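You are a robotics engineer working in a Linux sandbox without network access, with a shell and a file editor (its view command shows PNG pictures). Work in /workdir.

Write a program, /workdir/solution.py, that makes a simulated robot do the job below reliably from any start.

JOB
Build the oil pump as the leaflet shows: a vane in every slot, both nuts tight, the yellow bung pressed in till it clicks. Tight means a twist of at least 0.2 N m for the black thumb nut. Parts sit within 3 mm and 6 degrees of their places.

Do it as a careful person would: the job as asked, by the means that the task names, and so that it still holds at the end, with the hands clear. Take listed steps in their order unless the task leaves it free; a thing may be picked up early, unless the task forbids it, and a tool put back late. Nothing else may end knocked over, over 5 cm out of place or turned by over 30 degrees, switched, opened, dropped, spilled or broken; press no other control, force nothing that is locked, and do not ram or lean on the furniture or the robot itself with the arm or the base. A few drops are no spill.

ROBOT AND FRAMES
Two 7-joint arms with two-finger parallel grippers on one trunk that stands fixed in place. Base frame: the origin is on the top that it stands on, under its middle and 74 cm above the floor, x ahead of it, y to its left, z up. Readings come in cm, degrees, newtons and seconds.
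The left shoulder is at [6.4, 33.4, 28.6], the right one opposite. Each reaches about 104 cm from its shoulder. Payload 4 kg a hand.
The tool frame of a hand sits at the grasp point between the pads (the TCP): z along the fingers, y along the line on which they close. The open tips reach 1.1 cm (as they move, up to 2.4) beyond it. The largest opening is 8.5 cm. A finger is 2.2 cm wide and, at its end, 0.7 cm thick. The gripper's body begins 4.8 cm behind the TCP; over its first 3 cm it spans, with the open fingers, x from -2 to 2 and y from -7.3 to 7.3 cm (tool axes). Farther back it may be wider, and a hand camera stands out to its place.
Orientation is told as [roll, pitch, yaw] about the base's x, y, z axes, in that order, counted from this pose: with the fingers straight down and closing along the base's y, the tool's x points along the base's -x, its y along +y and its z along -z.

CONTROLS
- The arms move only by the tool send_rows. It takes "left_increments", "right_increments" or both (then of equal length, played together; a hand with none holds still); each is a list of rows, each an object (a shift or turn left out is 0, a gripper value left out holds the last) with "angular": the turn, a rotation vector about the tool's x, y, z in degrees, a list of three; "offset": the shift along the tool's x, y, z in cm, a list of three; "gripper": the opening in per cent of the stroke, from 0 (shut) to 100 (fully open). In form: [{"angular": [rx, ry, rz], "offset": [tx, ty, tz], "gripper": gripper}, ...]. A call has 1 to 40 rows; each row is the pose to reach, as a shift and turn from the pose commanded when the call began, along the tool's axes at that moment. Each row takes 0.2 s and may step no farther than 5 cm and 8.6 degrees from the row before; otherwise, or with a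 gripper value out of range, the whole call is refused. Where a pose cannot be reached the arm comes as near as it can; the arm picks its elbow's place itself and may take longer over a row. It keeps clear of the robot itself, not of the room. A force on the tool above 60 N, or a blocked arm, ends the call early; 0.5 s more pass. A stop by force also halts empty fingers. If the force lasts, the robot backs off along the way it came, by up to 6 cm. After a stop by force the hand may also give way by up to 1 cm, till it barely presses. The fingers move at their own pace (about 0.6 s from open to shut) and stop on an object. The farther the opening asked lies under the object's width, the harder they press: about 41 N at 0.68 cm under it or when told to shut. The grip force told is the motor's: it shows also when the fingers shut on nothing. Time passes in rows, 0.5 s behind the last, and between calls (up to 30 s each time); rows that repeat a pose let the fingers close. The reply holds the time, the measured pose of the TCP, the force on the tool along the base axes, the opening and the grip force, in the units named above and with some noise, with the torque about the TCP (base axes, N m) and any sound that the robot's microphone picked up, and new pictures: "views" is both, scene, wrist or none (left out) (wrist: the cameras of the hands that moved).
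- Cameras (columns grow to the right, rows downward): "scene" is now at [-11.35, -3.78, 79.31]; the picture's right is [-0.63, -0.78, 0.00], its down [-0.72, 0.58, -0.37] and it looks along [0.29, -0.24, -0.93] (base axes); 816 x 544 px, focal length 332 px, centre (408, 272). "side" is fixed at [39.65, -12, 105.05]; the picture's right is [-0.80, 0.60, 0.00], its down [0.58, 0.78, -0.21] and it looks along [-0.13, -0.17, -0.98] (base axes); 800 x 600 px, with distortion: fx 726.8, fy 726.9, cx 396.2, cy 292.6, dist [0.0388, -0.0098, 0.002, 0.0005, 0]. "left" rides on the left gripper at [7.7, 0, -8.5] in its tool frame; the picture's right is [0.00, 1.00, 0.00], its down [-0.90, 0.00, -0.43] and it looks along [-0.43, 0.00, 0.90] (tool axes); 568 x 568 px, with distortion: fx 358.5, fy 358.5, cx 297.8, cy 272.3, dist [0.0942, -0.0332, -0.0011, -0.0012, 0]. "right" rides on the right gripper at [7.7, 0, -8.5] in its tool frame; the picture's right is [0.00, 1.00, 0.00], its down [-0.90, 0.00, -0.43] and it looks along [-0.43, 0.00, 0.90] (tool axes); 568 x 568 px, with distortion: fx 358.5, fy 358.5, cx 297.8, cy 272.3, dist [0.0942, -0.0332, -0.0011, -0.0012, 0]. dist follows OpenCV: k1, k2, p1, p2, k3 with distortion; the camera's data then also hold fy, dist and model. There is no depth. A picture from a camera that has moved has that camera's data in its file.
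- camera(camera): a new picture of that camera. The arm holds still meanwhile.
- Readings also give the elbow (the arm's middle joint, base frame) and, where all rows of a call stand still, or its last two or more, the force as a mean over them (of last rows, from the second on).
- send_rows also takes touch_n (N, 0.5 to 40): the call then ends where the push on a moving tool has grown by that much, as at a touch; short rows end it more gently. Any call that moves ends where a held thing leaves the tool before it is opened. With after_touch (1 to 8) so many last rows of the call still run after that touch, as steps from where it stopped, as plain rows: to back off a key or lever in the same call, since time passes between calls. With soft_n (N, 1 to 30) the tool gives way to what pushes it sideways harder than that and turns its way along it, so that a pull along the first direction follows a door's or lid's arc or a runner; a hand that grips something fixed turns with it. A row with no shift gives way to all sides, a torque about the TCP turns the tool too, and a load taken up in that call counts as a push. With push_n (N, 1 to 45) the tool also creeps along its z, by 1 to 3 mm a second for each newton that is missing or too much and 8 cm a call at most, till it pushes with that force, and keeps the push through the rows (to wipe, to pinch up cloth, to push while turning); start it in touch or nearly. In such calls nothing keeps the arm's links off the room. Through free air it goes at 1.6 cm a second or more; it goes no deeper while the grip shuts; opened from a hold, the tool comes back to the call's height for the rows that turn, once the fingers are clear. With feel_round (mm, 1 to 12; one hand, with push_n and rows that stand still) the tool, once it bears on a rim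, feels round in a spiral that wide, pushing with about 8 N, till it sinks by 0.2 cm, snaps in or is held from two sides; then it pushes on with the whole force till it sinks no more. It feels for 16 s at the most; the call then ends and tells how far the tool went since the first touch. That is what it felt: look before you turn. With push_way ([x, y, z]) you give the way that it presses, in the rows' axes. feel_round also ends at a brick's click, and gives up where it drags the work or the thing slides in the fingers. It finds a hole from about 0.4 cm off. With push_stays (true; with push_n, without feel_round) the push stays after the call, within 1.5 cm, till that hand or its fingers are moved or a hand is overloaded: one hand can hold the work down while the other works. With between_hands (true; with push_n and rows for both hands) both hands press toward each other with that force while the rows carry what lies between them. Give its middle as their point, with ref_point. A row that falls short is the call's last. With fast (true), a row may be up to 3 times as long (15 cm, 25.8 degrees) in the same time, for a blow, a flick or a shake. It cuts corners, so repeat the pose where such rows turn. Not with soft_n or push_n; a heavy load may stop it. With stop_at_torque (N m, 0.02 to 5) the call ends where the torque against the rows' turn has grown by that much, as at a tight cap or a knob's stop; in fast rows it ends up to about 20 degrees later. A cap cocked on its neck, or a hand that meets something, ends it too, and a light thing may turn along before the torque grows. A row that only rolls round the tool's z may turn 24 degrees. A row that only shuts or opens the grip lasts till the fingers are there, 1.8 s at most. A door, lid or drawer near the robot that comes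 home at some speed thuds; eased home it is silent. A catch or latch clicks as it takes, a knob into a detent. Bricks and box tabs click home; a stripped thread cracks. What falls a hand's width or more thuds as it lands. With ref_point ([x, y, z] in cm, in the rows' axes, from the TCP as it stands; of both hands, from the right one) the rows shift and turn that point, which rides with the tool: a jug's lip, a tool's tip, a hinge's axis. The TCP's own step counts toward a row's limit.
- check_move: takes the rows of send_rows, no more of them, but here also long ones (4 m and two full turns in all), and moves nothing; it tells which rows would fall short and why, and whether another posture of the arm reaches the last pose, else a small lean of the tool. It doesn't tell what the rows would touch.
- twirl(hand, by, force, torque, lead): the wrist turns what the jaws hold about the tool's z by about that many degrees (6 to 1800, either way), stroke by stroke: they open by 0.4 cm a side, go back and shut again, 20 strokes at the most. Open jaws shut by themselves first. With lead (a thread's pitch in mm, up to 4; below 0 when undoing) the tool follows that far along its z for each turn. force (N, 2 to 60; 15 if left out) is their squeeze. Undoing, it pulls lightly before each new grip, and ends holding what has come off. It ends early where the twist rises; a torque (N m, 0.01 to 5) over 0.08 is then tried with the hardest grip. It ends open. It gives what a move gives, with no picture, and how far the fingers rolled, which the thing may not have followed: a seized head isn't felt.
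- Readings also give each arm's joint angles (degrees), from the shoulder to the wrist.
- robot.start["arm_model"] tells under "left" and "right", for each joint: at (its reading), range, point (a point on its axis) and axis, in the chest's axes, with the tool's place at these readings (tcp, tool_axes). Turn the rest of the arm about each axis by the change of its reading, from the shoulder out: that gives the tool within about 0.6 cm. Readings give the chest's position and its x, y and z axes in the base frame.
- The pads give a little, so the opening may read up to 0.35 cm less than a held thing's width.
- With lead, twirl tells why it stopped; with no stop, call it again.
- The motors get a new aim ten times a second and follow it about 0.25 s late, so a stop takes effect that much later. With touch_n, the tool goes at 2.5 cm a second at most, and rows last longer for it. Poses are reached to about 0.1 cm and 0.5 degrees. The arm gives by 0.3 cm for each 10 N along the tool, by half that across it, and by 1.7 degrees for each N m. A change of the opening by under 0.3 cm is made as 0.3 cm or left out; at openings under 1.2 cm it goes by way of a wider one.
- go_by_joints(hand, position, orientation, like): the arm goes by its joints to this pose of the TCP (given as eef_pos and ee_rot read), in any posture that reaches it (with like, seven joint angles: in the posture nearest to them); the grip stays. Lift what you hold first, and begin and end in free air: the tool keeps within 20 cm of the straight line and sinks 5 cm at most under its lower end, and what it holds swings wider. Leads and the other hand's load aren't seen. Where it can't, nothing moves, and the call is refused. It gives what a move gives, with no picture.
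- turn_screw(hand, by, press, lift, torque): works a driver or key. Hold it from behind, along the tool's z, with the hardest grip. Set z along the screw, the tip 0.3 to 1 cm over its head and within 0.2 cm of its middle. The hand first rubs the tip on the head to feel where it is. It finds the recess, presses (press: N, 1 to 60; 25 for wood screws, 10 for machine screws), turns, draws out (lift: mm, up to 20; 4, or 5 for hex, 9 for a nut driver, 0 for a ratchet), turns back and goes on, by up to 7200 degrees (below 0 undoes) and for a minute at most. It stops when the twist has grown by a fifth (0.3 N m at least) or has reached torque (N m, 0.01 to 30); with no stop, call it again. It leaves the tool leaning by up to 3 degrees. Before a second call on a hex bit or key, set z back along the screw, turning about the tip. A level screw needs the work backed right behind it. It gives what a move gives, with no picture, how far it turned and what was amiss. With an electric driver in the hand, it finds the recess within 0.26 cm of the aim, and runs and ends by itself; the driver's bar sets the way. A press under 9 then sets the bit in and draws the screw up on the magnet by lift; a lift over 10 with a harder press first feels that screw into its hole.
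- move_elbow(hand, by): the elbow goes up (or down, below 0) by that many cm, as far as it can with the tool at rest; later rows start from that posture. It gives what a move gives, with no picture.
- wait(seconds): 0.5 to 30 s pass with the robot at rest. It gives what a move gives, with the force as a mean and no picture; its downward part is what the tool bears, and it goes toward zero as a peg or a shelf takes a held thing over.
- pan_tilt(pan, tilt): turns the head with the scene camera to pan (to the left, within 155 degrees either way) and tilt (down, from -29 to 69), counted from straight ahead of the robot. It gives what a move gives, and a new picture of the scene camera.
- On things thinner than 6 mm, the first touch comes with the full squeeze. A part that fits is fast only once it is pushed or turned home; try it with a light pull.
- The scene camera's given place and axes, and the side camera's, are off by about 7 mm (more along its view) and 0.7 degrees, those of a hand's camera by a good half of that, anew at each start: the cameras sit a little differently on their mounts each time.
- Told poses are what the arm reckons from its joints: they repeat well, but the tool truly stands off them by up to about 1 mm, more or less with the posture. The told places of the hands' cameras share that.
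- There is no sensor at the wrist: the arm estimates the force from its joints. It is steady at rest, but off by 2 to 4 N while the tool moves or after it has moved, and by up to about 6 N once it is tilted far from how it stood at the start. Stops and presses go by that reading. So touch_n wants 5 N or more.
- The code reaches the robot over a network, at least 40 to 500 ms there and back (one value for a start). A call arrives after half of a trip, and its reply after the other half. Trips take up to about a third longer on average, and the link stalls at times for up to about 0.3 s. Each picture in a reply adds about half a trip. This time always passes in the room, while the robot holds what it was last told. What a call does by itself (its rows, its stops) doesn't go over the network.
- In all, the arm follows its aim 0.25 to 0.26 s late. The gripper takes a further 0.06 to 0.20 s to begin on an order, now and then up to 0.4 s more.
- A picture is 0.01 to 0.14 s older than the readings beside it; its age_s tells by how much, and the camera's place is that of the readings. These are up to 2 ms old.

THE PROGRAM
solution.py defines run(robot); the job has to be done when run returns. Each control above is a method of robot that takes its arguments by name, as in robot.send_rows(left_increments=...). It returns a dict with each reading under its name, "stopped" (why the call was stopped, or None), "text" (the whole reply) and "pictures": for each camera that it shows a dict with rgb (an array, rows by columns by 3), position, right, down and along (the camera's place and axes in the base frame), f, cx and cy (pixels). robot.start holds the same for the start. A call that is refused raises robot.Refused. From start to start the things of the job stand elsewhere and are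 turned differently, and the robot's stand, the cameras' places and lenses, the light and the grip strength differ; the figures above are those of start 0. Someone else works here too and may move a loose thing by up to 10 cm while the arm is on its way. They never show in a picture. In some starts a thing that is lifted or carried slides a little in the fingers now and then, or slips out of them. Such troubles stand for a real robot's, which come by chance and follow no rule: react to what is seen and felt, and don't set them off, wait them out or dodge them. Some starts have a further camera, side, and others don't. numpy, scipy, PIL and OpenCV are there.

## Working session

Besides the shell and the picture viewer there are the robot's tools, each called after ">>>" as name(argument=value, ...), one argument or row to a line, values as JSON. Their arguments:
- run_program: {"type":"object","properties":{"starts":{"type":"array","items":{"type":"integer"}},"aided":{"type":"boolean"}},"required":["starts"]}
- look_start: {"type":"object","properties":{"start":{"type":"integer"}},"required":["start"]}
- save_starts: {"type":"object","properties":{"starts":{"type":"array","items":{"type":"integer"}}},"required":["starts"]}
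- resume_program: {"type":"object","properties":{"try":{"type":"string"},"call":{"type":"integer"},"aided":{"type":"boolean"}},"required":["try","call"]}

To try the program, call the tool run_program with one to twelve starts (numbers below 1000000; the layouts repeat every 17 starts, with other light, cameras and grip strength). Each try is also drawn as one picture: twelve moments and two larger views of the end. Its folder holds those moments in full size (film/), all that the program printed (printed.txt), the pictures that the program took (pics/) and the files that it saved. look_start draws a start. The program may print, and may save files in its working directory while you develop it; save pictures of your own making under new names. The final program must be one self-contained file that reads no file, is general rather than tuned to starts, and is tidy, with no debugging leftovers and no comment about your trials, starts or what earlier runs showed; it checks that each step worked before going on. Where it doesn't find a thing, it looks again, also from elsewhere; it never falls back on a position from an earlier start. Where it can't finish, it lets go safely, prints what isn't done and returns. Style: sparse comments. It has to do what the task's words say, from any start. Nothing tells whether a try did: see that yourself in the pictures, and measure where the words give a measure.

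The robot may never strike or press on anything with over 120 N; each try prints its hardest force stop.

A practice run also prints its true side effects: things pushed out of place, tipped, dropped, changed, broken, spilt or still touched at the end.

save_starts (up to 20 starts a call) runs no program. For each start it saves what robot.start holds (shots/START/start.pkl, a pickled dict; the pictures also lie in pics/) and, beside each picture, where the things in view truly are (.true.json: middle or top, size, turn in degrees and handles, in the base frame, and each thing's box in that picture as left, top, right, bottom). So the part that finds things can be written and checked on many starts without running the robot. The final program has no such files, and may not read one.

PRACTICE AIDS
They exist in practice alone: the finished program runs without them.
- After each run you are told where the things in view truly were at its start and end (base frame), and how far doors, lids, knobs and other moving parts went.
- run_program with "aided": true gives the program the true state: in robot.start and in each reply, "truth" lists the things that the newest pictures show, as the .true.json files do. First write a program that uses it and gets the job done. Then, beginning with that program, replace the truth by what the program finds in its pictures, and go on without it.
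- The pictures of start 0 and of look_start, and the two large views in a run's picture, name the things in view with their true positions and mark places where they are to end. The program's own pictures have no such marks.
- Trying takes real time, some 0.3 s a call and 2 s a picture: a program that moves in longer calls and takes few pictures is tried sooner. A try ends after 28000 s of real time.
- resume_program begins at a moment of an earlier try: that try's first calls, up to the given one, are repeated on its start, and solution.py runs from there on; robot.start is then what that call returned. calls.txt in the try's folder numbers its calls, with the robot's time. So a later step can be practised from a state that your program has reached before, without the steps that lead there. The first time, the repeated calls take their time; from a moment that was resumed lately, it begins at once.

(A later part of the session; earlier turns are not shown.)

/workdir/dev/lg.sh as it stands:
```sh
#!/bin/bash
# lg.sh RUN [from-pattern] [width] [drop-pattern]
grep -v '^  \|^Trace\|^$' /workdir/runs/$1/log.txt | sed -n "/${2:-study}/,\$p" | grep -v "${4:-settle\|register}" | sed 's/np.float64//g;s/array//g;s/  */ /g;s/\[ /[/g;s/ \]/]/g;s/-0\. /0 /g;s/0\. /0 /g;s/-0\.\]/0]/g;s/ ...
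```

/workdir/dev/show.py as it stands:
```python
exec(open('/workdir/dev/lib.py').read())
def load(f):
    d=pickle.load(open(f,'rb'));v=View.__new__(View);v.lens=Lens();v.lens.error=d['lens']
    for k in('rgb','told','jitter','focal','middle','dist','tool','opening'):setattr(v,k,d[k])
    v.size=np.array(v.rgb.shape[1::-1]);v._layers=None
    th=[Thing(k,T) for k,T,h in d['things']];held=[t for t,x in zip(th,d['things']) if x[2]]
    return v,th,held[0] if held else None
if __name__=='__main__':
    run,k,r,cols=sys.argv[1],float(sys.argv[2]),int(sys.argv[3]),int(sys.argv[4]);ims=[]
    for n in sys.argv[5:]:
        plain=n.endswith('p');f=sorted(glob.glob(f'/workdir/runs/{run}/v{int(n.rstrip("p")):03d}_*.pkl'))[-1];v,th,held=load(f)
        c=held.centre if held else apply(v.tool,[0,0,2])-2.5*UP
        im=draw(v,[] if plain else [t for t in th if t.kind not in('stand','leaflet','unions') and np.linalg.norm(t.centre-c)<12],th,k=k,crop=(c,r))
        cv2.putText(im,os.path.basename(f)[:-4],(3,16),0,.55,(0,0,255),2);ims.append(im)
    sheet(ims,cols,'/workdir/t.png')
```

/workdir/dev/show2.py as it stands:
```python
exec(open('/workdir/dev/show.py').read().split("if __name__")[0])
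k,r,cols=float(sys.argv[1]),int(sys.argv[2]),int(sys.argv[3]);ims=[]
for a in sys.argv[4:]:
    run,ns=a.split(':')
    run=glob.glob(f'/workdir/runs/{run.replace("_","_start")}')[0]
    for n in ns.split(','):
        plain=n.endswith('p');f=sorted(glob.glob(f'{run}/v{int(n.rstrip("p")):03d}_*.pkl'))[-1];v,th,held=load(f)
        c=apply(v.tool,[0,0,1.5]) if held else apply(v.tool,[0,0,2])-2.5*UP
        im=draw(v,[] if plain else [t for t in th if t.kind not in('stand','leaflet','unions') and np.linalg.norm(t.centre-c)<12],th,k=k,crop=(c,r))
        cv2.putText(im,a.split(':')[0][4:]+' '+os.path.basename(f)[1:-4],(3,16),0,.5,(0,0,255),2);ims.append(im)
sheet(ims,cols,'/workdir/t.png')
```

>>> run_program(
  starts=[19,31,21,29],
  aided=true,
)

```text
start 19: the program ran to its end; ended at 607 s after 305 calls; force stops 0; side effects: pen pot is still touched; picture: runs/021_start19/film.png
truly, at the start (base frame, cm): port plate middle [15.0, 77.5, 2.2], turned -90.0 degrees; port plate middle [24.0, 77.5, 2.2], turned -90.0 degrees; pump rotor middle [20.2, 40.9, 1.2], turned 177.0 degrees; cam ring middle [8.8, 64.5, 1.2], turned 120.0 degrees; pump vane middle [16.5, 30.2, 1.8], turned 0.0 degrees; pump vane middle [16.5, 26.0, 1.8], turned 0.0 degrees; pump vane middle [16.5, 21.8, 1.8], turned 0.0 degrees; pump vane middle [24.0, 30.2, 1.8], turned 0.0 degrees; pump vane middle [24.0, 26.0, 1.8], turned 0.0 degrees; pump vane middle [24.0, 21.8, 1.8], turned 0.0 degrees; pump cover middle [2.2, 46.8, 0.9], turned -172.0 degrees; black thumb nut middle [20.3, 62.9, 0.8], turned 54.0 degrees; black thumb nut middle [20.2, 32.0, 0.8], turned -172.0 degrees; priming bung middle [6.9, 21.0, 1.0], turned -158.0 degrees; pump leaflet middle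 [47.6, 50.5, 13.3], turned -83.0 degrees; pen pot middle [52.0, 13.0, 4.9], turned -90.0 degrees
truly, at the end (base frame, cm): port plate middle [18.5, 51.0, 3.1], turned 90.0 degrees; port plate middle [24.0, 77.5, 2.2], turned -90.0 degrees; pump rotor middle [18.5, 51.0, 4.6], turned -151.0 degrees; cam ring middle [18.5, 51.0, 4.6], turned 90.0 degrees; pump vane middle [17.1, 51.8, 4.6], turned 150.0 degrees; pump vane middle [19.8, 50.2, 4.6], turned -32.0 degrees; pump vane middle [28.4, 61.5, 0.3], turned 61.0 degrees; pump vane middle [18.5, 49.5, 4.6], turned 89.0 degrees; pump vane middle [24.8, 39.8, 1.2], turned 51.0 degrees; pump vane middle [24.0, 21.8, 1.8], turned 0.0 degrees; pump cover middle [2.2, 46.8, 0.9], turned -172.0 degrees; black thumb nut middle [20.3, 62.9, 0.8], turned 54.0 degrees; black thumb nut middle [20.2, 32.0, 0.8], turned -172.0 degrees; priming bung middle [6.9, 21.0, 1.0], turned -158.0 degrees; pen pot middle [55.5, 13.7, 4.9], turned -90.0 degrees; box leaflet middle [44.9, -25.0, 13.3], turned -90.0 degrees
truly, parts that move: spares box left back ear turns from 90 (shut) to 0 (open) degrees: 0 at the start, 0 to 0 on the way, 0 at the end; spares box inner wall turns from 90 (shut) to 0 (open) degrees: 0 at the start, 0 to 0 on the way, 0 at the end; spares box wall top turns from 90 (shut) to 0 (open) degrees: -0 at the start, -0 to -0 on the way, -0 at the end
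EXC <run_path>.Trouble: the arm was stopped on its way: None

start 31: the program ran to its end; ended at 1069 s after 439 calls; force stops 0; side effects: none; picture: runs/021_start31/film.png
truly, at the start (base frame, cm): port plate middle [20.0, -62.5, 2.2], turned 90.0 degrees; port plate middle [11.0, -62.5, 2.2], turned 90.0 degrees; pump rotor middle [29.3, -56.0, 1.2], turned -79.0 degrees; cam ring middle [24.4, -37.5, 1.2], turned 127.0 degrees; pump vane middle [18.5, -15.2, 1.8], turned -180.0 degrees; pump vane middle [18.5, -11.0, 1.8], turned -180.0 degrees; pump vane middle [18.5, -6.8, 1.8], turned -180.0 degrees; pump vane middle [11.0, -15.2, 1.8], turned -180.0 degrees; pump vane middle [11.0, -11.0, 1.8], turned -180.0 degrees; pump vane middle [11.0, -6.8, 1.8], turned -180.0 degrees; pump cover middle [9.9, -45.6, 0.9], turned 136.0 degrees; black thumb nut middle [35.3, -40.5, 0.8], turned 76.0 degrees; black thumb nut middle [35.3, -26.8, 0.8], turned -150.0 degrees; priming bung middle [15.6, -22.4, 1.0], turned 67.0 degrees
truly, at the end (base frame, cm): port plate middle [16.5, -36.0, 3.1], turned 90.0 degrees; port plate middle [16.5, -36.0, 6.1], turned 90.0 degrees; pump rotor middle [16.5, -36.0, 4.6], turned 151.0 degrees; cam ring middle [16.5, -36.0, 4.6], turned 90.0 degrees; pump vane middle [17.9, -36.8, 4.6], turned 152.0 degrees; pump vane middle [17.8, -35.2, 4.6], turned -149.0 degrees; pump vane middle [15.2, -35.3, 4.6], turned 152.0 degrees; pump vane middle [16.5, -37.6, 4.6], turned 92.0 degrees; pump vane middle [15.1, -36.8, 4.6], turned -148.0 degrees; pump vane middle [16.4, -34.4, 4.6], turned 91.0 degrees; pump cover middle [16.5, -36.0, 7.2], turned 90.0 degrees; black thumb nut middle [16.5, -40.0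, 8.3], turned -12.0 degrees; black thumb nut middle [16.5, -32.0, 8.3], turned 21.0 degrees; priming bung middle [16.5, -36.0, 8.2], turned 30.0 degrees; pump leaflet middle [-11.2, -31.1, 13.3], turned 87.0 degrees; spares box right side middle [30.9, 33.3, 0.2], turned to 0.0 degrees (shut 90.0, open 0.0)
truly, parts that move: spares box right side turns from 90 (shut) to 0 (open) degrees: 0 at the start, 0 to 0 on the way, 0 at the end; spares box right front ear turns from 90 (shut) to 0 (open) degrees: -0 at the start, -0 to -0 on the way, -0 at the end; spares box inner wall turns from 90 (shut) to 0 (open) degrees: 0 at the start, 0 to 0 on the way, 0 at the end; spares box wall top turns from 90 (shut) to 0 (open) degrees: -0 at the start, -0 to -0 on the way, -0 at the end

start 21: the program ran to its end; ended at 517 s after 224 calls; force stops 0; side effects: none; picture: runs/021_start21/film.png
truly, at the start (base frame, cm): port plate middle [20.0, -72.5, 2.2], turned 90.0 degrees; port plate middle [11.0, -72.5, 2.2], turned 90.0 degrees; pump rotor middle [8.7, -52.7, 1.2], turned 46.0 degrees; cam ring middle [30.8, -73.6, 1.2], turned 82.0 degrees; pump vane middle [18.5, -25.2, 1.8], turned -180.0 degrees; pump vane middle [18.5, -21.0, 1.8], turned -180.0 degrees; pump vane middle [18.5, -16.8, 1.8], turned -180.0 degrees; pump vane middle [11.0, -25.2, 1.8], turned -180.0 degrees; pump vane middle [11.0, -21.0, 1.8], turned -180.0 degrees; pump vane middle [11.0, -16.8, 1.8], turned -180.0 degrees; pump cover middle [16.6, -58.6, 0.9], turned 97.0 degrees; black thumb nut middle [17.6, -11.4, 0.8], turned 80.0 degrees; black thumb nut middle [25.7, -32.7, 0.8], turned -42.0 degrees; priming bung middle [28.3, -38.7, 1.0], turned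 -138.0 degrees; spares box right front ear middle [30.9, 13.2, 0.2], turned to -0.0 degrees (shut 90.0, open 0.0); spares box inner wall middle [21.0, 8.3, 0.2], turned to 0.0 degrees (shut 90.0, open 0.0)
truly, at the end (base frame, cm): port plate middle [20.0, -72.5, 2.2], turned 90.0 degrees; port plate middle [16.5, -46.0, 3.1], turned 90.0 degrees; pump rotor middle [16.5, -46.0, 4.6], turned 29.0 degrees; cam ring middle [16.5, -46.0, 4.6], turned -90.0 degrees; pump vane middle [16.5, -47.5, 4.6], turned 89.0 degrees; pump vane middle [16.5, -44.4, 4.6], turned 89.0 degrees; pump vane middle [17.8, -46.7, 4.6], turned 150.0 degrees; pump vane middle [11.5, -28.8, 0.6], turned 21.0 degrees; pump vane middle [17.8, -45.2, 4.6], turned -151.0 degrees; pump vane middle [15.2, -45.2, 4.6], turned 150.0 degrees; pump cover middle [16.6, -58.6, 0.9], turned 97.0 degrees; black thumb nut middle [17.6, -11.4, 0.8], turned 80.0 degrees; black thumb nut middle [25.7, -32.7, 0.8], turned -42.0 degrees; priming bung middle [28.3, -38.7, 1.0], turned -138.0 degrees; pump leaflet middle [-13.4, -39.8, 13.3], turned 98.0 degrees; spares box right back ear middle [30.9, 33.2, 0.2], turned to 0.0 degrees (shut 90.0, open 0.0)
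truly, parts that move: spares box right front ear turns from 90 (shut) to 0 (open) degrees: -0 at the start, -0 to -0 on the way, -0 at the end; spares box inner wall turns from 90 (shut) to 0 (open) degrees: 0 at the start, 0 to 0 on the way, 0 at the end; spares box right back ear turns from 90 (shut) to 0 (open) degrees: 0 at the start, 0 to 0 on the way, 0 at the end; spares box right side turns from 90 (shut) to 0 (open) degrees: 0 at the start, 0 to 0 on the way, 0 at the end; spares box wall top turns from 90 (shut) to 0 (open) degrees: -0 at the start, -0 to -0 on the way, -0 at the end; spares box left front ear turns from 90 (shut) to 0 (open) degrees: -0 at the start, -0 to -0 on the way, -0 at the end
EXC <run_path>.Trouble: no way to grip the vane

start 29: the program ran to its end; ended at 505 s after 220 calls; force stops 0; side effects: none; picture: runs/021_start29/film.png
truly, at the start (base frame, cm): port plate middle [20.0, -72.5, 2.2], turned 90.0 degrees; port plate middle [11.0, -72.5, 2.2], turned 90.0 degrees; pump rotor middle [3.2, -43.4, 1.2], turned 175.0 degrees; cam ring middle [33.5, -70.6, 1.2], turned 136.0 degrees; pump vane middle [18.5, -25.2, 1.8], turned -180.0 degrees; pump vane middle [18.5, -21.0, 1.8], turned -180.0 degrees; pump vane middle [18.5, -16.8, 1.8], turned -180.0 degrees; pump vane middle [11.0, -25.2, 1.8], turned -180.0 degrees; pump vane middle [11.0, -21.0, 1.8], turned -180.0 degrees; pump vane middle [11.0, -16.8, 1.8], turned -180.0 degrees; pump cover middle [8.0, -60.2, 0.9], turned 74.0 degrees; black thumb nut middle [21.2, -59.5, 0.8], turned -103.0 degrees; black thumb nut middle [24.5, -40.4, 0.8], turned -105.0 degrees; priming bung middle [24.0, -14.8, 1.0], turned 7.0 degrees; pump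 leaflet middle [-13.0, -50.6, 13.3], turned 86.0 degrees; spares box right front ear middle [30.9, 13.2, 0.2], turned to -0.0 degrees (shut 90.0, open 0.0)
truly, at the end (base frame, cm): port plate middle [20.0, -72.5, 2.2], turned 90.0 degrees; port plate middle [16.5, -46.0, 3.1], turned 90.0 degrees; pump rotor middle [16.5, -46.0, 4.6], turned -150.0 degrees; cam ring middle [16.5, -45.9, 4.6], turned -90.0 degrees; pump vane middle [16.5, -47.5, 4.6], turned 90.0 degrees; pump vane middle [16.5, -44.4, 4.6], turned 90.0 degrees; pump vane middle [18.5, -16.8, 1.8], turned -180.0 degrees; pump vane middle [17.9, -45.2, 4.6], turned -152.0 degrees; pump vane middle [11.0, -20.9, 1.8], turned -180.0 degrees; pump vane middle [17.8, -46.7, 4.6], turned 150.0 degrees; pump cover middle [8.0, -60.2, 0.9], turned 74.0 degrees; black thumb nut middle [21.2, -59.5, 0.8], turned -103.0 degrees; black thumb nut middle [24.5, -40.4, 0.8], turned -105.0 degrees; priming bung middle [24.0, -14.8, 1.0], turned 7.0 degrees; pump leaflet middle [-13.0, -50.6, 13.3], turned 86.0 degrees; spares box right back ear middle [30.9, 33.2, 0.2], turned to 0.0 degrees (shut 90.0, open 0.0)
truly, parts that move: spares box right front ear turns from 90 (shut) to 0 (open) degrees: -0 at the start, -0 to -0 on the way, -0 at the end; spares box right back ear turns from 90 (shut) to 0 (open) degrees: 0 at the start, 0 to 0 on the way, 0 at the end; spares box right side turns from 90 (shut) to 0 (open) degrees: 0 at the start, 0 to 0 on the way, 0 at the end; spares box inner wall turns from 90 (shut) to 0 (open) degrees: 0 at the start, 0 to 0 on the way, 0 at the end; spares box wall top turns from 90 (shut) to 0 (open) degrees: -0 at the start, -0 to -0 on the way, -0 at the end; spares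 box left front ear turns from 90 (shut) to 0 (open) degrees: -0 at the start, -0 to -0 on the way, -0 at the end
EXC <run_path>.Trouble: no free way for the arm
```

```bash
cd /workdir; for s in 19 31 21 29; do echo "=== $s"; dev/lg.sh 021_start$s study 200 "settle\|register\|checkpoint\|confirm.*True\|\*\* recover\|sight.*True\| held \|plan.*final\|!! call\|lower -\?\.[01]\|strokes" | awk '!seen[substr($0,index($0," "))]++' | head -40; done
```

```text
=== 19
27 study [18.43 50.9 .1] 89.97 [-.56 -.09 .37 -.25 .12 .12] [14.33 50.91 1.85]
42 hold 12 .91 [0.05 0 -.02 .27 -.19 -.02] TRUE [0.1 .06 -.11] tilt 1 vs 0 yaw -0
44 lower -.04 [-.7 2.8 -.6]
61 hold 15 .6 [-.03 -.01 .02 -.05 .23 -.25] TRUE [0.05 .04 -.17] tilt 0 vs 0 yaw 30
63 lower .02 [0.6 3.6 1.]
81 hold 18 .81 [0.02 0 -.01 .04 -.05 -.13] TRUE [0.03 .04 -.07] tilt 0 vs 0 yaw -0
83 lower .03 [-.9 2.3 -1.6]
104 hold 21 .36 [-.06 0 -.04 0 -.02 .] TRUE [-.1 .14 -.12] tilt 3 vs 0 yaw 0
108 lower 1.17 [-.9 1.5 3.]
110 hold 22 .32 [-.05 0 -.04 0 -.02 0] TRUE [-.36 .2 -.05] tilt 10 vs 0 yaw 0
114 lower 1.12 [2.5 .2 1.6]
116 hold 23 .25 [-.04 0 -.02 0 -.01 .] TRUE [-.35 .29 .02] tilt 14 vs 0 yaw 0
121 lower 1.18 [3.6 0 1.9]
123 hold 24 .21 [0 0 0 0 0 .] TRUE [-.27 .26 -.01] tilt 8 vs 0 yaw 0
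126 lower 1.19 [2.3 -.1 3.2]
126 !! add Trouble the vane doesn't slide into place
135 hold 25 .21 [-.02 0 -.01 0 -.01 .] TRUE [0.38 -.12 -.04] tilt 6 vs 0 yaw 0
137 lower -.01 [1.4 3.9 .1]
139 set down
148 !! fetch Trouble the fingers missed the vane
151 confirm 27 vane False .31 [0 0 0 0 0 .]
151 !! fetch Lost the vane isn't where it was
156 seek vane [(([28.2, 62.9, .4]), 90, (0.65))]
172 hold 31 .4 [-.04 0 -.04 0 .02 0] TRUE [0.02 .04 -.06] tilt 1 vs 0 yaw 0
174 lower .04 [-.1 1.9 .7]
191 hold 34 .34 [0.04 0 .03 0 .02 0] TRUE [0.03 .03 -.08] tilt 1 vs 0 yaw -0
193 lower -.02 [-.4 4. 1.2]
213 seek vane []
227 seek vane [(([53. , 16.5, 1.3]), 0, (0.45))]
243 seek vane [(([24.7, 39.8, 1.2]), 0, (0.65))]
256 hold 49 .42 [-.01 0 -.01 0 -.01 .] TRUE [0.01 .08 -.08] tilt 2 vs 0 yaw -0
258 lower .02 [0.2 3.4 -1.1]
262 plan vane STOP cost 7.3 lean -35 drop .00 open 2.46 cpu 3
273 hold 52 .45 [-.01 .02 -.04 0 -.17 .] TRUE [0.11 -.02 -.23] tilt 1 vs 0 yaw 1
275 lower .19 [0.6 3.2 5.5]
291 confirm 54 vane False .32 [0 0 0 0 0 .]
296 seek vane [(([28.3, 61.3, .3]), 90, (0.64))]
300 !! travel Trouble the arm was stopped on its way: None
305 Traceback (most recent call last):
<run_path>.Trouble: the arm was stopped on its way: None
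=== 31
26 study [16.48 -35.97 0] 89.87 [-.29 .41 -1.43 .21 .24 -.11] [20.58 -35.98 1.75]
37 hold 12 .92 [0.01 0 -.05 .12 -.23 -.03] TRUE [0.05 -.06 -.04] tilt 0 vs 0 yaw -0
39 lower .02 [0.3 2.4 -3.2]
62 hold 15 .54 [-.16 .05 .26 .14 1.49 -.93] TRUE [-.01 -.06 -.19] tilt 1 vs 1 yaw -28
64 lower .21 [2. 1.9 5.]
81 hold 18 .93 [0.05 0 .01 -.16 .33 .13] TRUE [0 -.02 -.06] tilt 0 vs 0 yaw 0
83 lower .02 [-.4 -.2 -4.6]
98 hold 21 .33 [0.03 0 .02 0 -.01 0] TRUE [0.05 -.01 -.14] tilt 2 vs 0 yaw 1
100 lower .02 [0.5 1.3 .]
123 hold 24 .41 [-.01 0 -.01 0 0 0] TRUE [-.03 -.01 .06] tilt 1 vs 0 yaw 1
125 lower .05 [-.5 .4 -1.2]
141 hold 27 .39 [0.01 0 .01 0 .01 0] TRUE [0.12 -.11 .1] tilt 1 vs 0 yaw 1
143 lower -.0 [1.3 1.6 -.9]
160 hold 30 .5 [0.04 0 .03 0 .01 0] TRUE [0 -.03 -.04] tilt 1 vs 0 yaw 1
162 lower -.04 [-1. .6 -.3]
185 hold 33 .28 [-.03 0 -.02 0 .01 0] TRUE [-.03 -.03 -.06] tilt 1 vs 0 yaw 1
187 lower -.0 [0.6 1.3 -3.4]
205 hold 36 .43 [0.04 0 .03 0 .02 0] TRUE [-.05 .03 .03] tilt 1 vs 0 yaw -0
207 lower .0 [0 1.1 .4]
223 hold 39 .94 [0.05 0 -.05 -.15 -.23 .12] TRUE [0.04 -.01 -.05] tilt 0 vs 0 yaw 0
225 lower .03 [0.8 2.1 -1.3]
250 hold 42 .66 [-.02 0 .03 .18 .28 -.15] TRUE [0.01 -.03 .03] tilt 0 vs 0 yaw -0
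252 lower .04 [-.2 .7 -3.8]
268 hold 45 .55 [-.13 .08 .04 .04 -1.15 .03] TRUE [0.02 -.12 .02] tilt 0 vs 1 yaw -30
270 lower .15 [0.5 0 1.9]
332 tight .0
343 hold 55 .63 [-.01 .05 .14 .08 -.2 .07] TRUE [0.01 -.04 .17] tilt 1 vs 0 yaw 44
345 lower .01 [1.1 1.5 -2.4]
393 !! tighten Trouble the hand was stopped at the nut: stopped in row 11 (right hand): the h
432 hold 67 .71 [0.07 .05 -.01 .07 -.21 .05] TRUE [-.04 -.05 -.05] tilt 0 vs 0 yaw -15
434 lower .3 [-2.2 1.8 8.6]
435 call send_rows stopped: ['heard: snap'] F [-1.4 1.2 21.6] M [0.07 .34 .17]
439 end cpu 39 fitted 14
=== 21
24 study [16.51 -45.94 .06] 90.09 [-.21 .04 -.02 -.02 -.06 -.01] [20.61 -45.94 1.8]
36 hold 12 .88 [0.03 0 -.04 .07 .02 -.11] TRUE [0.01 -.01 -.01] tilt 0 vs 0 yaw -0
38 lower -.04 [-1.3 -.3 -2.]
60 hold 15 .62 [0.03 .03 -.03 -.22 .16 -.25] TRUE [-.01 -.12 -.07] tilt 0 vs 0 yaw 30
62 lower .01 [-.1 1.2 -.3]
83 hold 18 .8 [-.03 0 -.01 .18 -.74 -.04] TRUE [0.15 -.07 -.06] tilt 0 vs 1 yaw -0
86 lower .59 [0.1 1.5 -2.6]
88 hold 19 .81 [-.28 0 .58 -.05 -.75 .14] TRUE [0.03 -.15 -.04] tilt 0 vs 1 yaw -0
90 lower .03 [1.1 4.4 -4.5]
105 hold 22 .64 [0.08 0 .05 0 .02 0] TRUE [-.01 -.02 .07] tilt 1 vs 0 yaw -0
107 lower .01 [-.3 1. .1]
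123 hold 25 .54 [0.06 0 .03 0 .01 0] TRUE [0.05 -.06 .12] tilt 1 vs 0 yaw 0
125 lower .01 [0.1 .8 .6]
145 hold 28 .58 [0.01 0 0 0 .05 .] TRUE [-.02 -.02 .1] tilt 1 vs 0 yaw 0
149 lower -.03 [-.5 -.6 .6]
174 seek vane [(([11.4, -28.7, .6]), 90, (0.68))]
193 hold 34 .39 [0 0 0 0 0 0] TRUE [-.03 .04 -.06] tilt 0 vs 0 yaw 0
195 lower .01 [-2.3 .2 1.]
218 hold 37 .28 [-.04 0 -.04 0 .02 0] TRUE [-.08 .04 -.09] tilt 1 vs 0 yaw 0
220 lower .04 [0.2 .5 .1]
224 !! plan Trouble no way to grip the vane
224 Traceback (most recent call last):
<run_path>.Trouble: no way to grip the vane
224 end cpu 36 fitted 8
=== 29
24 study [16.5 -45.97 .] 89.95 [-.42 .1 -.27 -.32 .22 -.12] [20.6 -45.98 1.75]
35 hold 12 .86 [0 0 -.06 .03 .26 -.22] TRUE [0.05 -.01 -.04] tilt 0 vs 0 yaw -0
37 lower .03 [-1.7 0 -.9]
52 hold 15 .63 [0.04 .02 -.01 -.56 .98 .16] TRUE [0 .01 -.05] tilt 0 vs 1 yaw 29
54 lower .04 [-1. -1.4 3.8]
73 hold 18 .86 [0.04 0 -.04 .09 -.35 -.1] TRUE [-.02 .06 .04] tilt 0 vs 1 yaw 0
75 lower .02 [-3.4 -.3 -2.3]
90 hold 21 .44 [0.01 0 .01 0 -.03 0] TRUE [-.07 -.02 .07] tilt 2 vs 0 yaw 1
92 lower -.05 [-.5 -.6 .8]
108 hold 24 .45 [0.03 0 .02 0 0 0] TRUE [0.02 0 .25] tilt 1 vs 0 yaw -0
110 lower -.04 [0.4 -1.2 1.4]
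117 confirm 26 vane False .18 [0 0 0 0 0 .]
117 !! fetch Lost the vane isn't where it was
122 seek vane []
135 seek vane [(([-22. , -14.1, .5]), 90, (0.5))]
155 hold 36 .47 [-.02 0 -.01 0 .04 0] TRUE [-.01 .02 .06] tilt 1 vs 0 yaw 0
157 lower .01 [0.6 .8 1.5]
194 !! recover Trouble no vane is to be seen
213 hold 48 .57 [0.03 0 .03 0 -.03 0] TRUE [0.02 .03 .07] tilt 1 vs 0 yaw 0
215 lower .0 [1. 2.2 1.1]
220 !! travel Trouble no free way for the arm
220 Traceback (most recent call last):
<run_path>.Trouble: no free way for the arm
220 end cpu 58 fitted 7
```

```bash
cd /workdir && grep -h "lost at" runs/021_*/log.txt | cut -c1-260; grep -h "hand was stopped\|row 11" runs/021_start31/log.txt | cut -c1-260; dev/lg.sh 021_start29 "^.11[0-9] " 150 | sed -n 3,50p | grep -v "\*\*\|checkpoint" | awk '!seen[substr($0,index($0," "))]++'; grep -A12 Traceback runs/021_start29/log.txt | grep -o "in [a-z_]*$" | tr '\n' ' '; grep -o "in [a-z_]*$" runs/021_start29/log.txt | tr '\n' ' '; dev/lg.sh 021_start19 "^.8[0-9] " 150 | sed -n 4,12p;  dev/lg.sh 021_start19 "^.29[0-9] " 150 | head -8
```

```text
[206 419]    lost at [23.92 21.78  5.34] send_rows 0.0 stopped in row 5 (left hand): the held thing left the tool; the commanded pose is now the measured one []
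[236 475]    lost at [23.69 42.    9.92] go_by_joints 0.0 stopped (left hand): the held thing left the tool; the commanded pose is now the measured one []
[166 391]    lost at [ 16.16 -29.15   9.41] go_by_joints 0.0 stopped (right hand): the held thing left the tool; the commanded pose is now the measured one ['heard: thud']
[170 390]    lost at [ 10.97 -20.94   4.77] send_rows 0.0 stopped in row 5 (right hand): the held thing left the tool; the commanded pose is now the measured one []
[393 948]    call send_rows stopped: stopped in row 11 (right hand): the held thing left the tool; the commanded pose is now the measured one [] F [1.2 3.3 0.5] M [0.07 0.1  0.32]
[393 948] !! tighten Trouble the hand was stopped at the nut: stopped in row 11 (right hand): the h
[393 948] ** recover the hand was stopped at the nut: stopped in row 11 (right hand): the held thing left the tool; the commanded pose is now the measured one
114 plan vane final cost 4.5 lean 20 drop 1.03 open 1.90 cpu 1
117 confirm 26 vane False .18 [0 0 0 0 0 .]
117 !! fetch Lost the vane isn't where it was
122 seek vane []
135 seek vane [(([-22. , -14.1, .5]), 90, (0.5))]
135 plan vane final cost 6.0 lean 40 drop 1.06 open 1.90 cpu 3
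139 confirm 35 vane True .67 [-.16 -.01 .07 -.01 0 .15]
144 held vane .53 24.9 [-.05 0 .01 0 -.1 .]
155 hold 36 .47 [-.02 0 -.01 0 .04 0] TRUE [-.01 .02 .06] tilt 1 vs 0 yaw 0
157 lower .01 [0.6 .8 1.5]
161 sight 37 vane True .47 [0 0 0 0 0 .] z 3.4
161 plan vane final cost 5.7 lean 40 drop 1.21 open 1.90 cpu 2
165 confirm 38 vane True .71 [-.02 .05 .01 0 -.01 .06]
170 lost at [10.97 -20.94 4.77] send_rows .0 stopped in row 5 (right hand): the held thing left the tool; the commanded pose is now the measured one [
170 !! call Lost the vane slipped out of the fingers
194 !! recover Trouble no vane is to be seen
194 plan vane final cost 5.3 lean 35 drop .98 open 1.90 cpu 1
197 confirm 47 vane True .69 [-.01 .03 -.07 -.01 .01 .14]
202 held vane .53 25.0 [0.01 0 -.02 0 .11 .]
213 hold 48 .57 [0.03 0 .03 0 -.03 0] TRUE [0.02 .03 .07] tilt 1 vs 0 yaw 0
215 lower .0 [1. 2.2 1.1]
219 sight 49 vane True .57 [0 0 0 0 0 .] z 3.4
219 plan vane final cost 9.3 lean -35 drop 1.55 open 1.90 cpu 0
220 !! travel Trouble no free way for the arm
in run in run in assemble in g in add in run in run in assemble in g in add in stack in fit in g in fetch in g in travel in route 87 == checkpoint 87 vane
87 plan vane final cost 4.7 lean 30 drop 1.05 open 1.90 cpu 2
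90 confirm 20 vane True .74 [0.05 .03 .01 0 .01 .3]
95 held vane .53 35.4 [0.02 0 -.01 0 .01 .]
104 hold 21 .36 [-.06 0 -.04 0 -.02 .] TRUE [-.1 .14 -.12] tilt 3 vs 0 yaw 0
108 lower 1.17 [-.9 1.5 3.]
110 hold 22 .32 [-.05 0 -.04 0 -.02 0] TRUE [-.36 .2 -.05] tilt 10 vs 0 yaw 0
114 lower 1.12 [2.5 .2 1.6]
116 hold 23 .25 [-.04 0 -.02 0 -.01 .] TRUE [-.35 .29 .02] tilt 14 vs 0 yaw 0
291 confirm 54 vane False .32 [0 0 0 0 0 .]
291 !! fetch Lost the vane isn't where it was
291 ** recover the vane isn't where it was
296 seek vane [(([28.3, 61.3, .3]), 90, (0.64))]
296 == checkpoint 296 vane
296 plan vane final cost 3.5 lean 10 drop .69 open 1.90 cpu 1
300 !! travel Trouble the arm was stopped on its way: None
300 ** recover the arm was stopped on its way: None
```

```bash
cd /workdir && python3 dev/show2.py 2.5 150 4 021_19:21,22,23,25 021_29:24,26,26p 021_21:18
```

```text
(no output)
```

View /workdir/t.png

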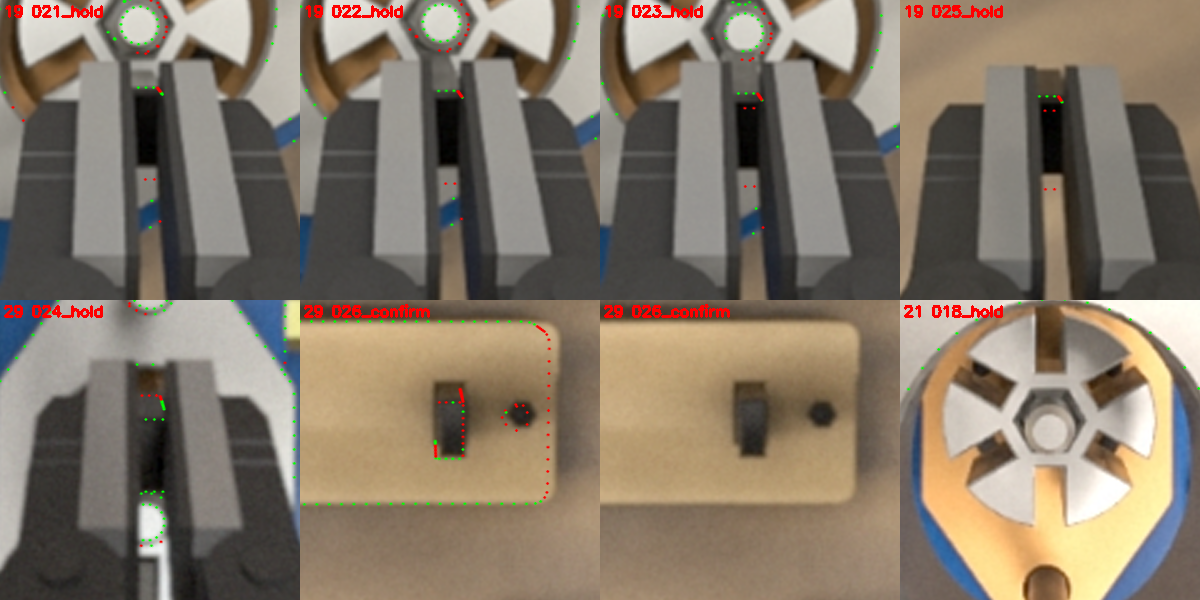

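```bash
cd /workdir && dev/lg.sh 021_start19 "^.13[0-9] " 150 | sed -n 1,12p; dev/lg.sh 021_start19 "^.26[0-9] " 150 | sed -n 1,14p; python3 dev/show2.py 2.5 130 5 021_19:26,27,51,53,54; python3 - <<'EOF'
import pickle,glob
for n in (25,26,27,51,52,53,54):
    d=pickle.load(open(glob.glob(f'/workdir/runs/021_start19/v{n:03d}_*')[0],'rb'))
    t=d['truth'];t=t['things'] if isinstance(t,dict) else t
    print(n,[(x['centre'],x['yaw'],x.get('tilt')) for x in t if 'vane' in x['name'] and x['centre'][1]>55], d['tool'][:3,3].round(1))
EOF
```

```text
135 hold 25 .21 [-.02 0 -.01 0 -.01 .] TRUE [0.38 -.12 -.04] tilt 6 vs 0 yaw 0
137 lower -.01 [1.4 3.9 .1]
139 set down
139 == checkpoint 139 vane
139 plan vane final cost 3.5 lean 10 drop .69 open 1.90 cpu 1
142 confirm 26 vane True .77 [0.36 -.26 0 -.02 0 -.16]
148 !! fetch Trouble the fingers missed the vane
148 ** recover the fingers missed the vane
148 == checkpoint 148 vane
148 plan vane final cost 3.5 lean 10 drop .69 open 1.90 cpu 1
151 confirm 27 vane False .31 [0 0 0 0 0 .]
151 !! fetch Lost the vane isn't where it was
262 sight 50 vane True .42 [0 0 0 0 0 .] z 3.4
262 == checkpoint 262 vane
262 plan vane STOP cost 7.3 lean -35 drop .00 open 2.46 cpu 3
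265 confirm 51 vane True .51 [0.12 .3 .03 -.01 .01 -.89]
270 held vane 1.08 38.2 [0.02 0 .03 0 -.01 .]
273 hold 52 .45 [-.01 .02 -.04 0 -.17 .] TRUE [0.11 -.02 -.23] tilt 1 vs 0 yaw 1
275 lower .19 [0.6 3.2 5.5]
277 plan vane final cost 3.6 lean 10 drop .69 open 1.90 cpu 1
282 confirm 53 vane True .77 [-.03 -.1 0 0 0 .65]
288 !! fetch Trouble the fingers missed the vane
288 ** recover the fingers missed the vane
288 == checkpoint 288 vane
288 plan vane final cost 3.6 lean 10 drop .69 open 1.90 cpu 1
291 confirm 54 vane False .32 [0 0 0 0 0 .]
25 [([27.5, 62.0, 4.7], 150.0, 6)] [26.5 62.5  7.7]
26 [([27.6, 61.9, 1.2], 150.0, 0)] [26.6 62.5  8.1]
27 [([28.3, 63.1, 0.3], 150.0, 90)] [28.2 61.6  8.1]
51 [([28.3, 63.1, 0.3], 150.0, 90)] [28.8 64.2  6.2]
52 [([27.3, 62.1, 4.5], 61.0, 1)] [25.2 63.3  6.2]
53 [([27.3, 62.1, 1.2], 61.0, 0)] [26.8 61.5  8. ]
54 [([28.4, 61.5, 0.3], 61.0, 90)] [26.8 61.4  8. ]
```

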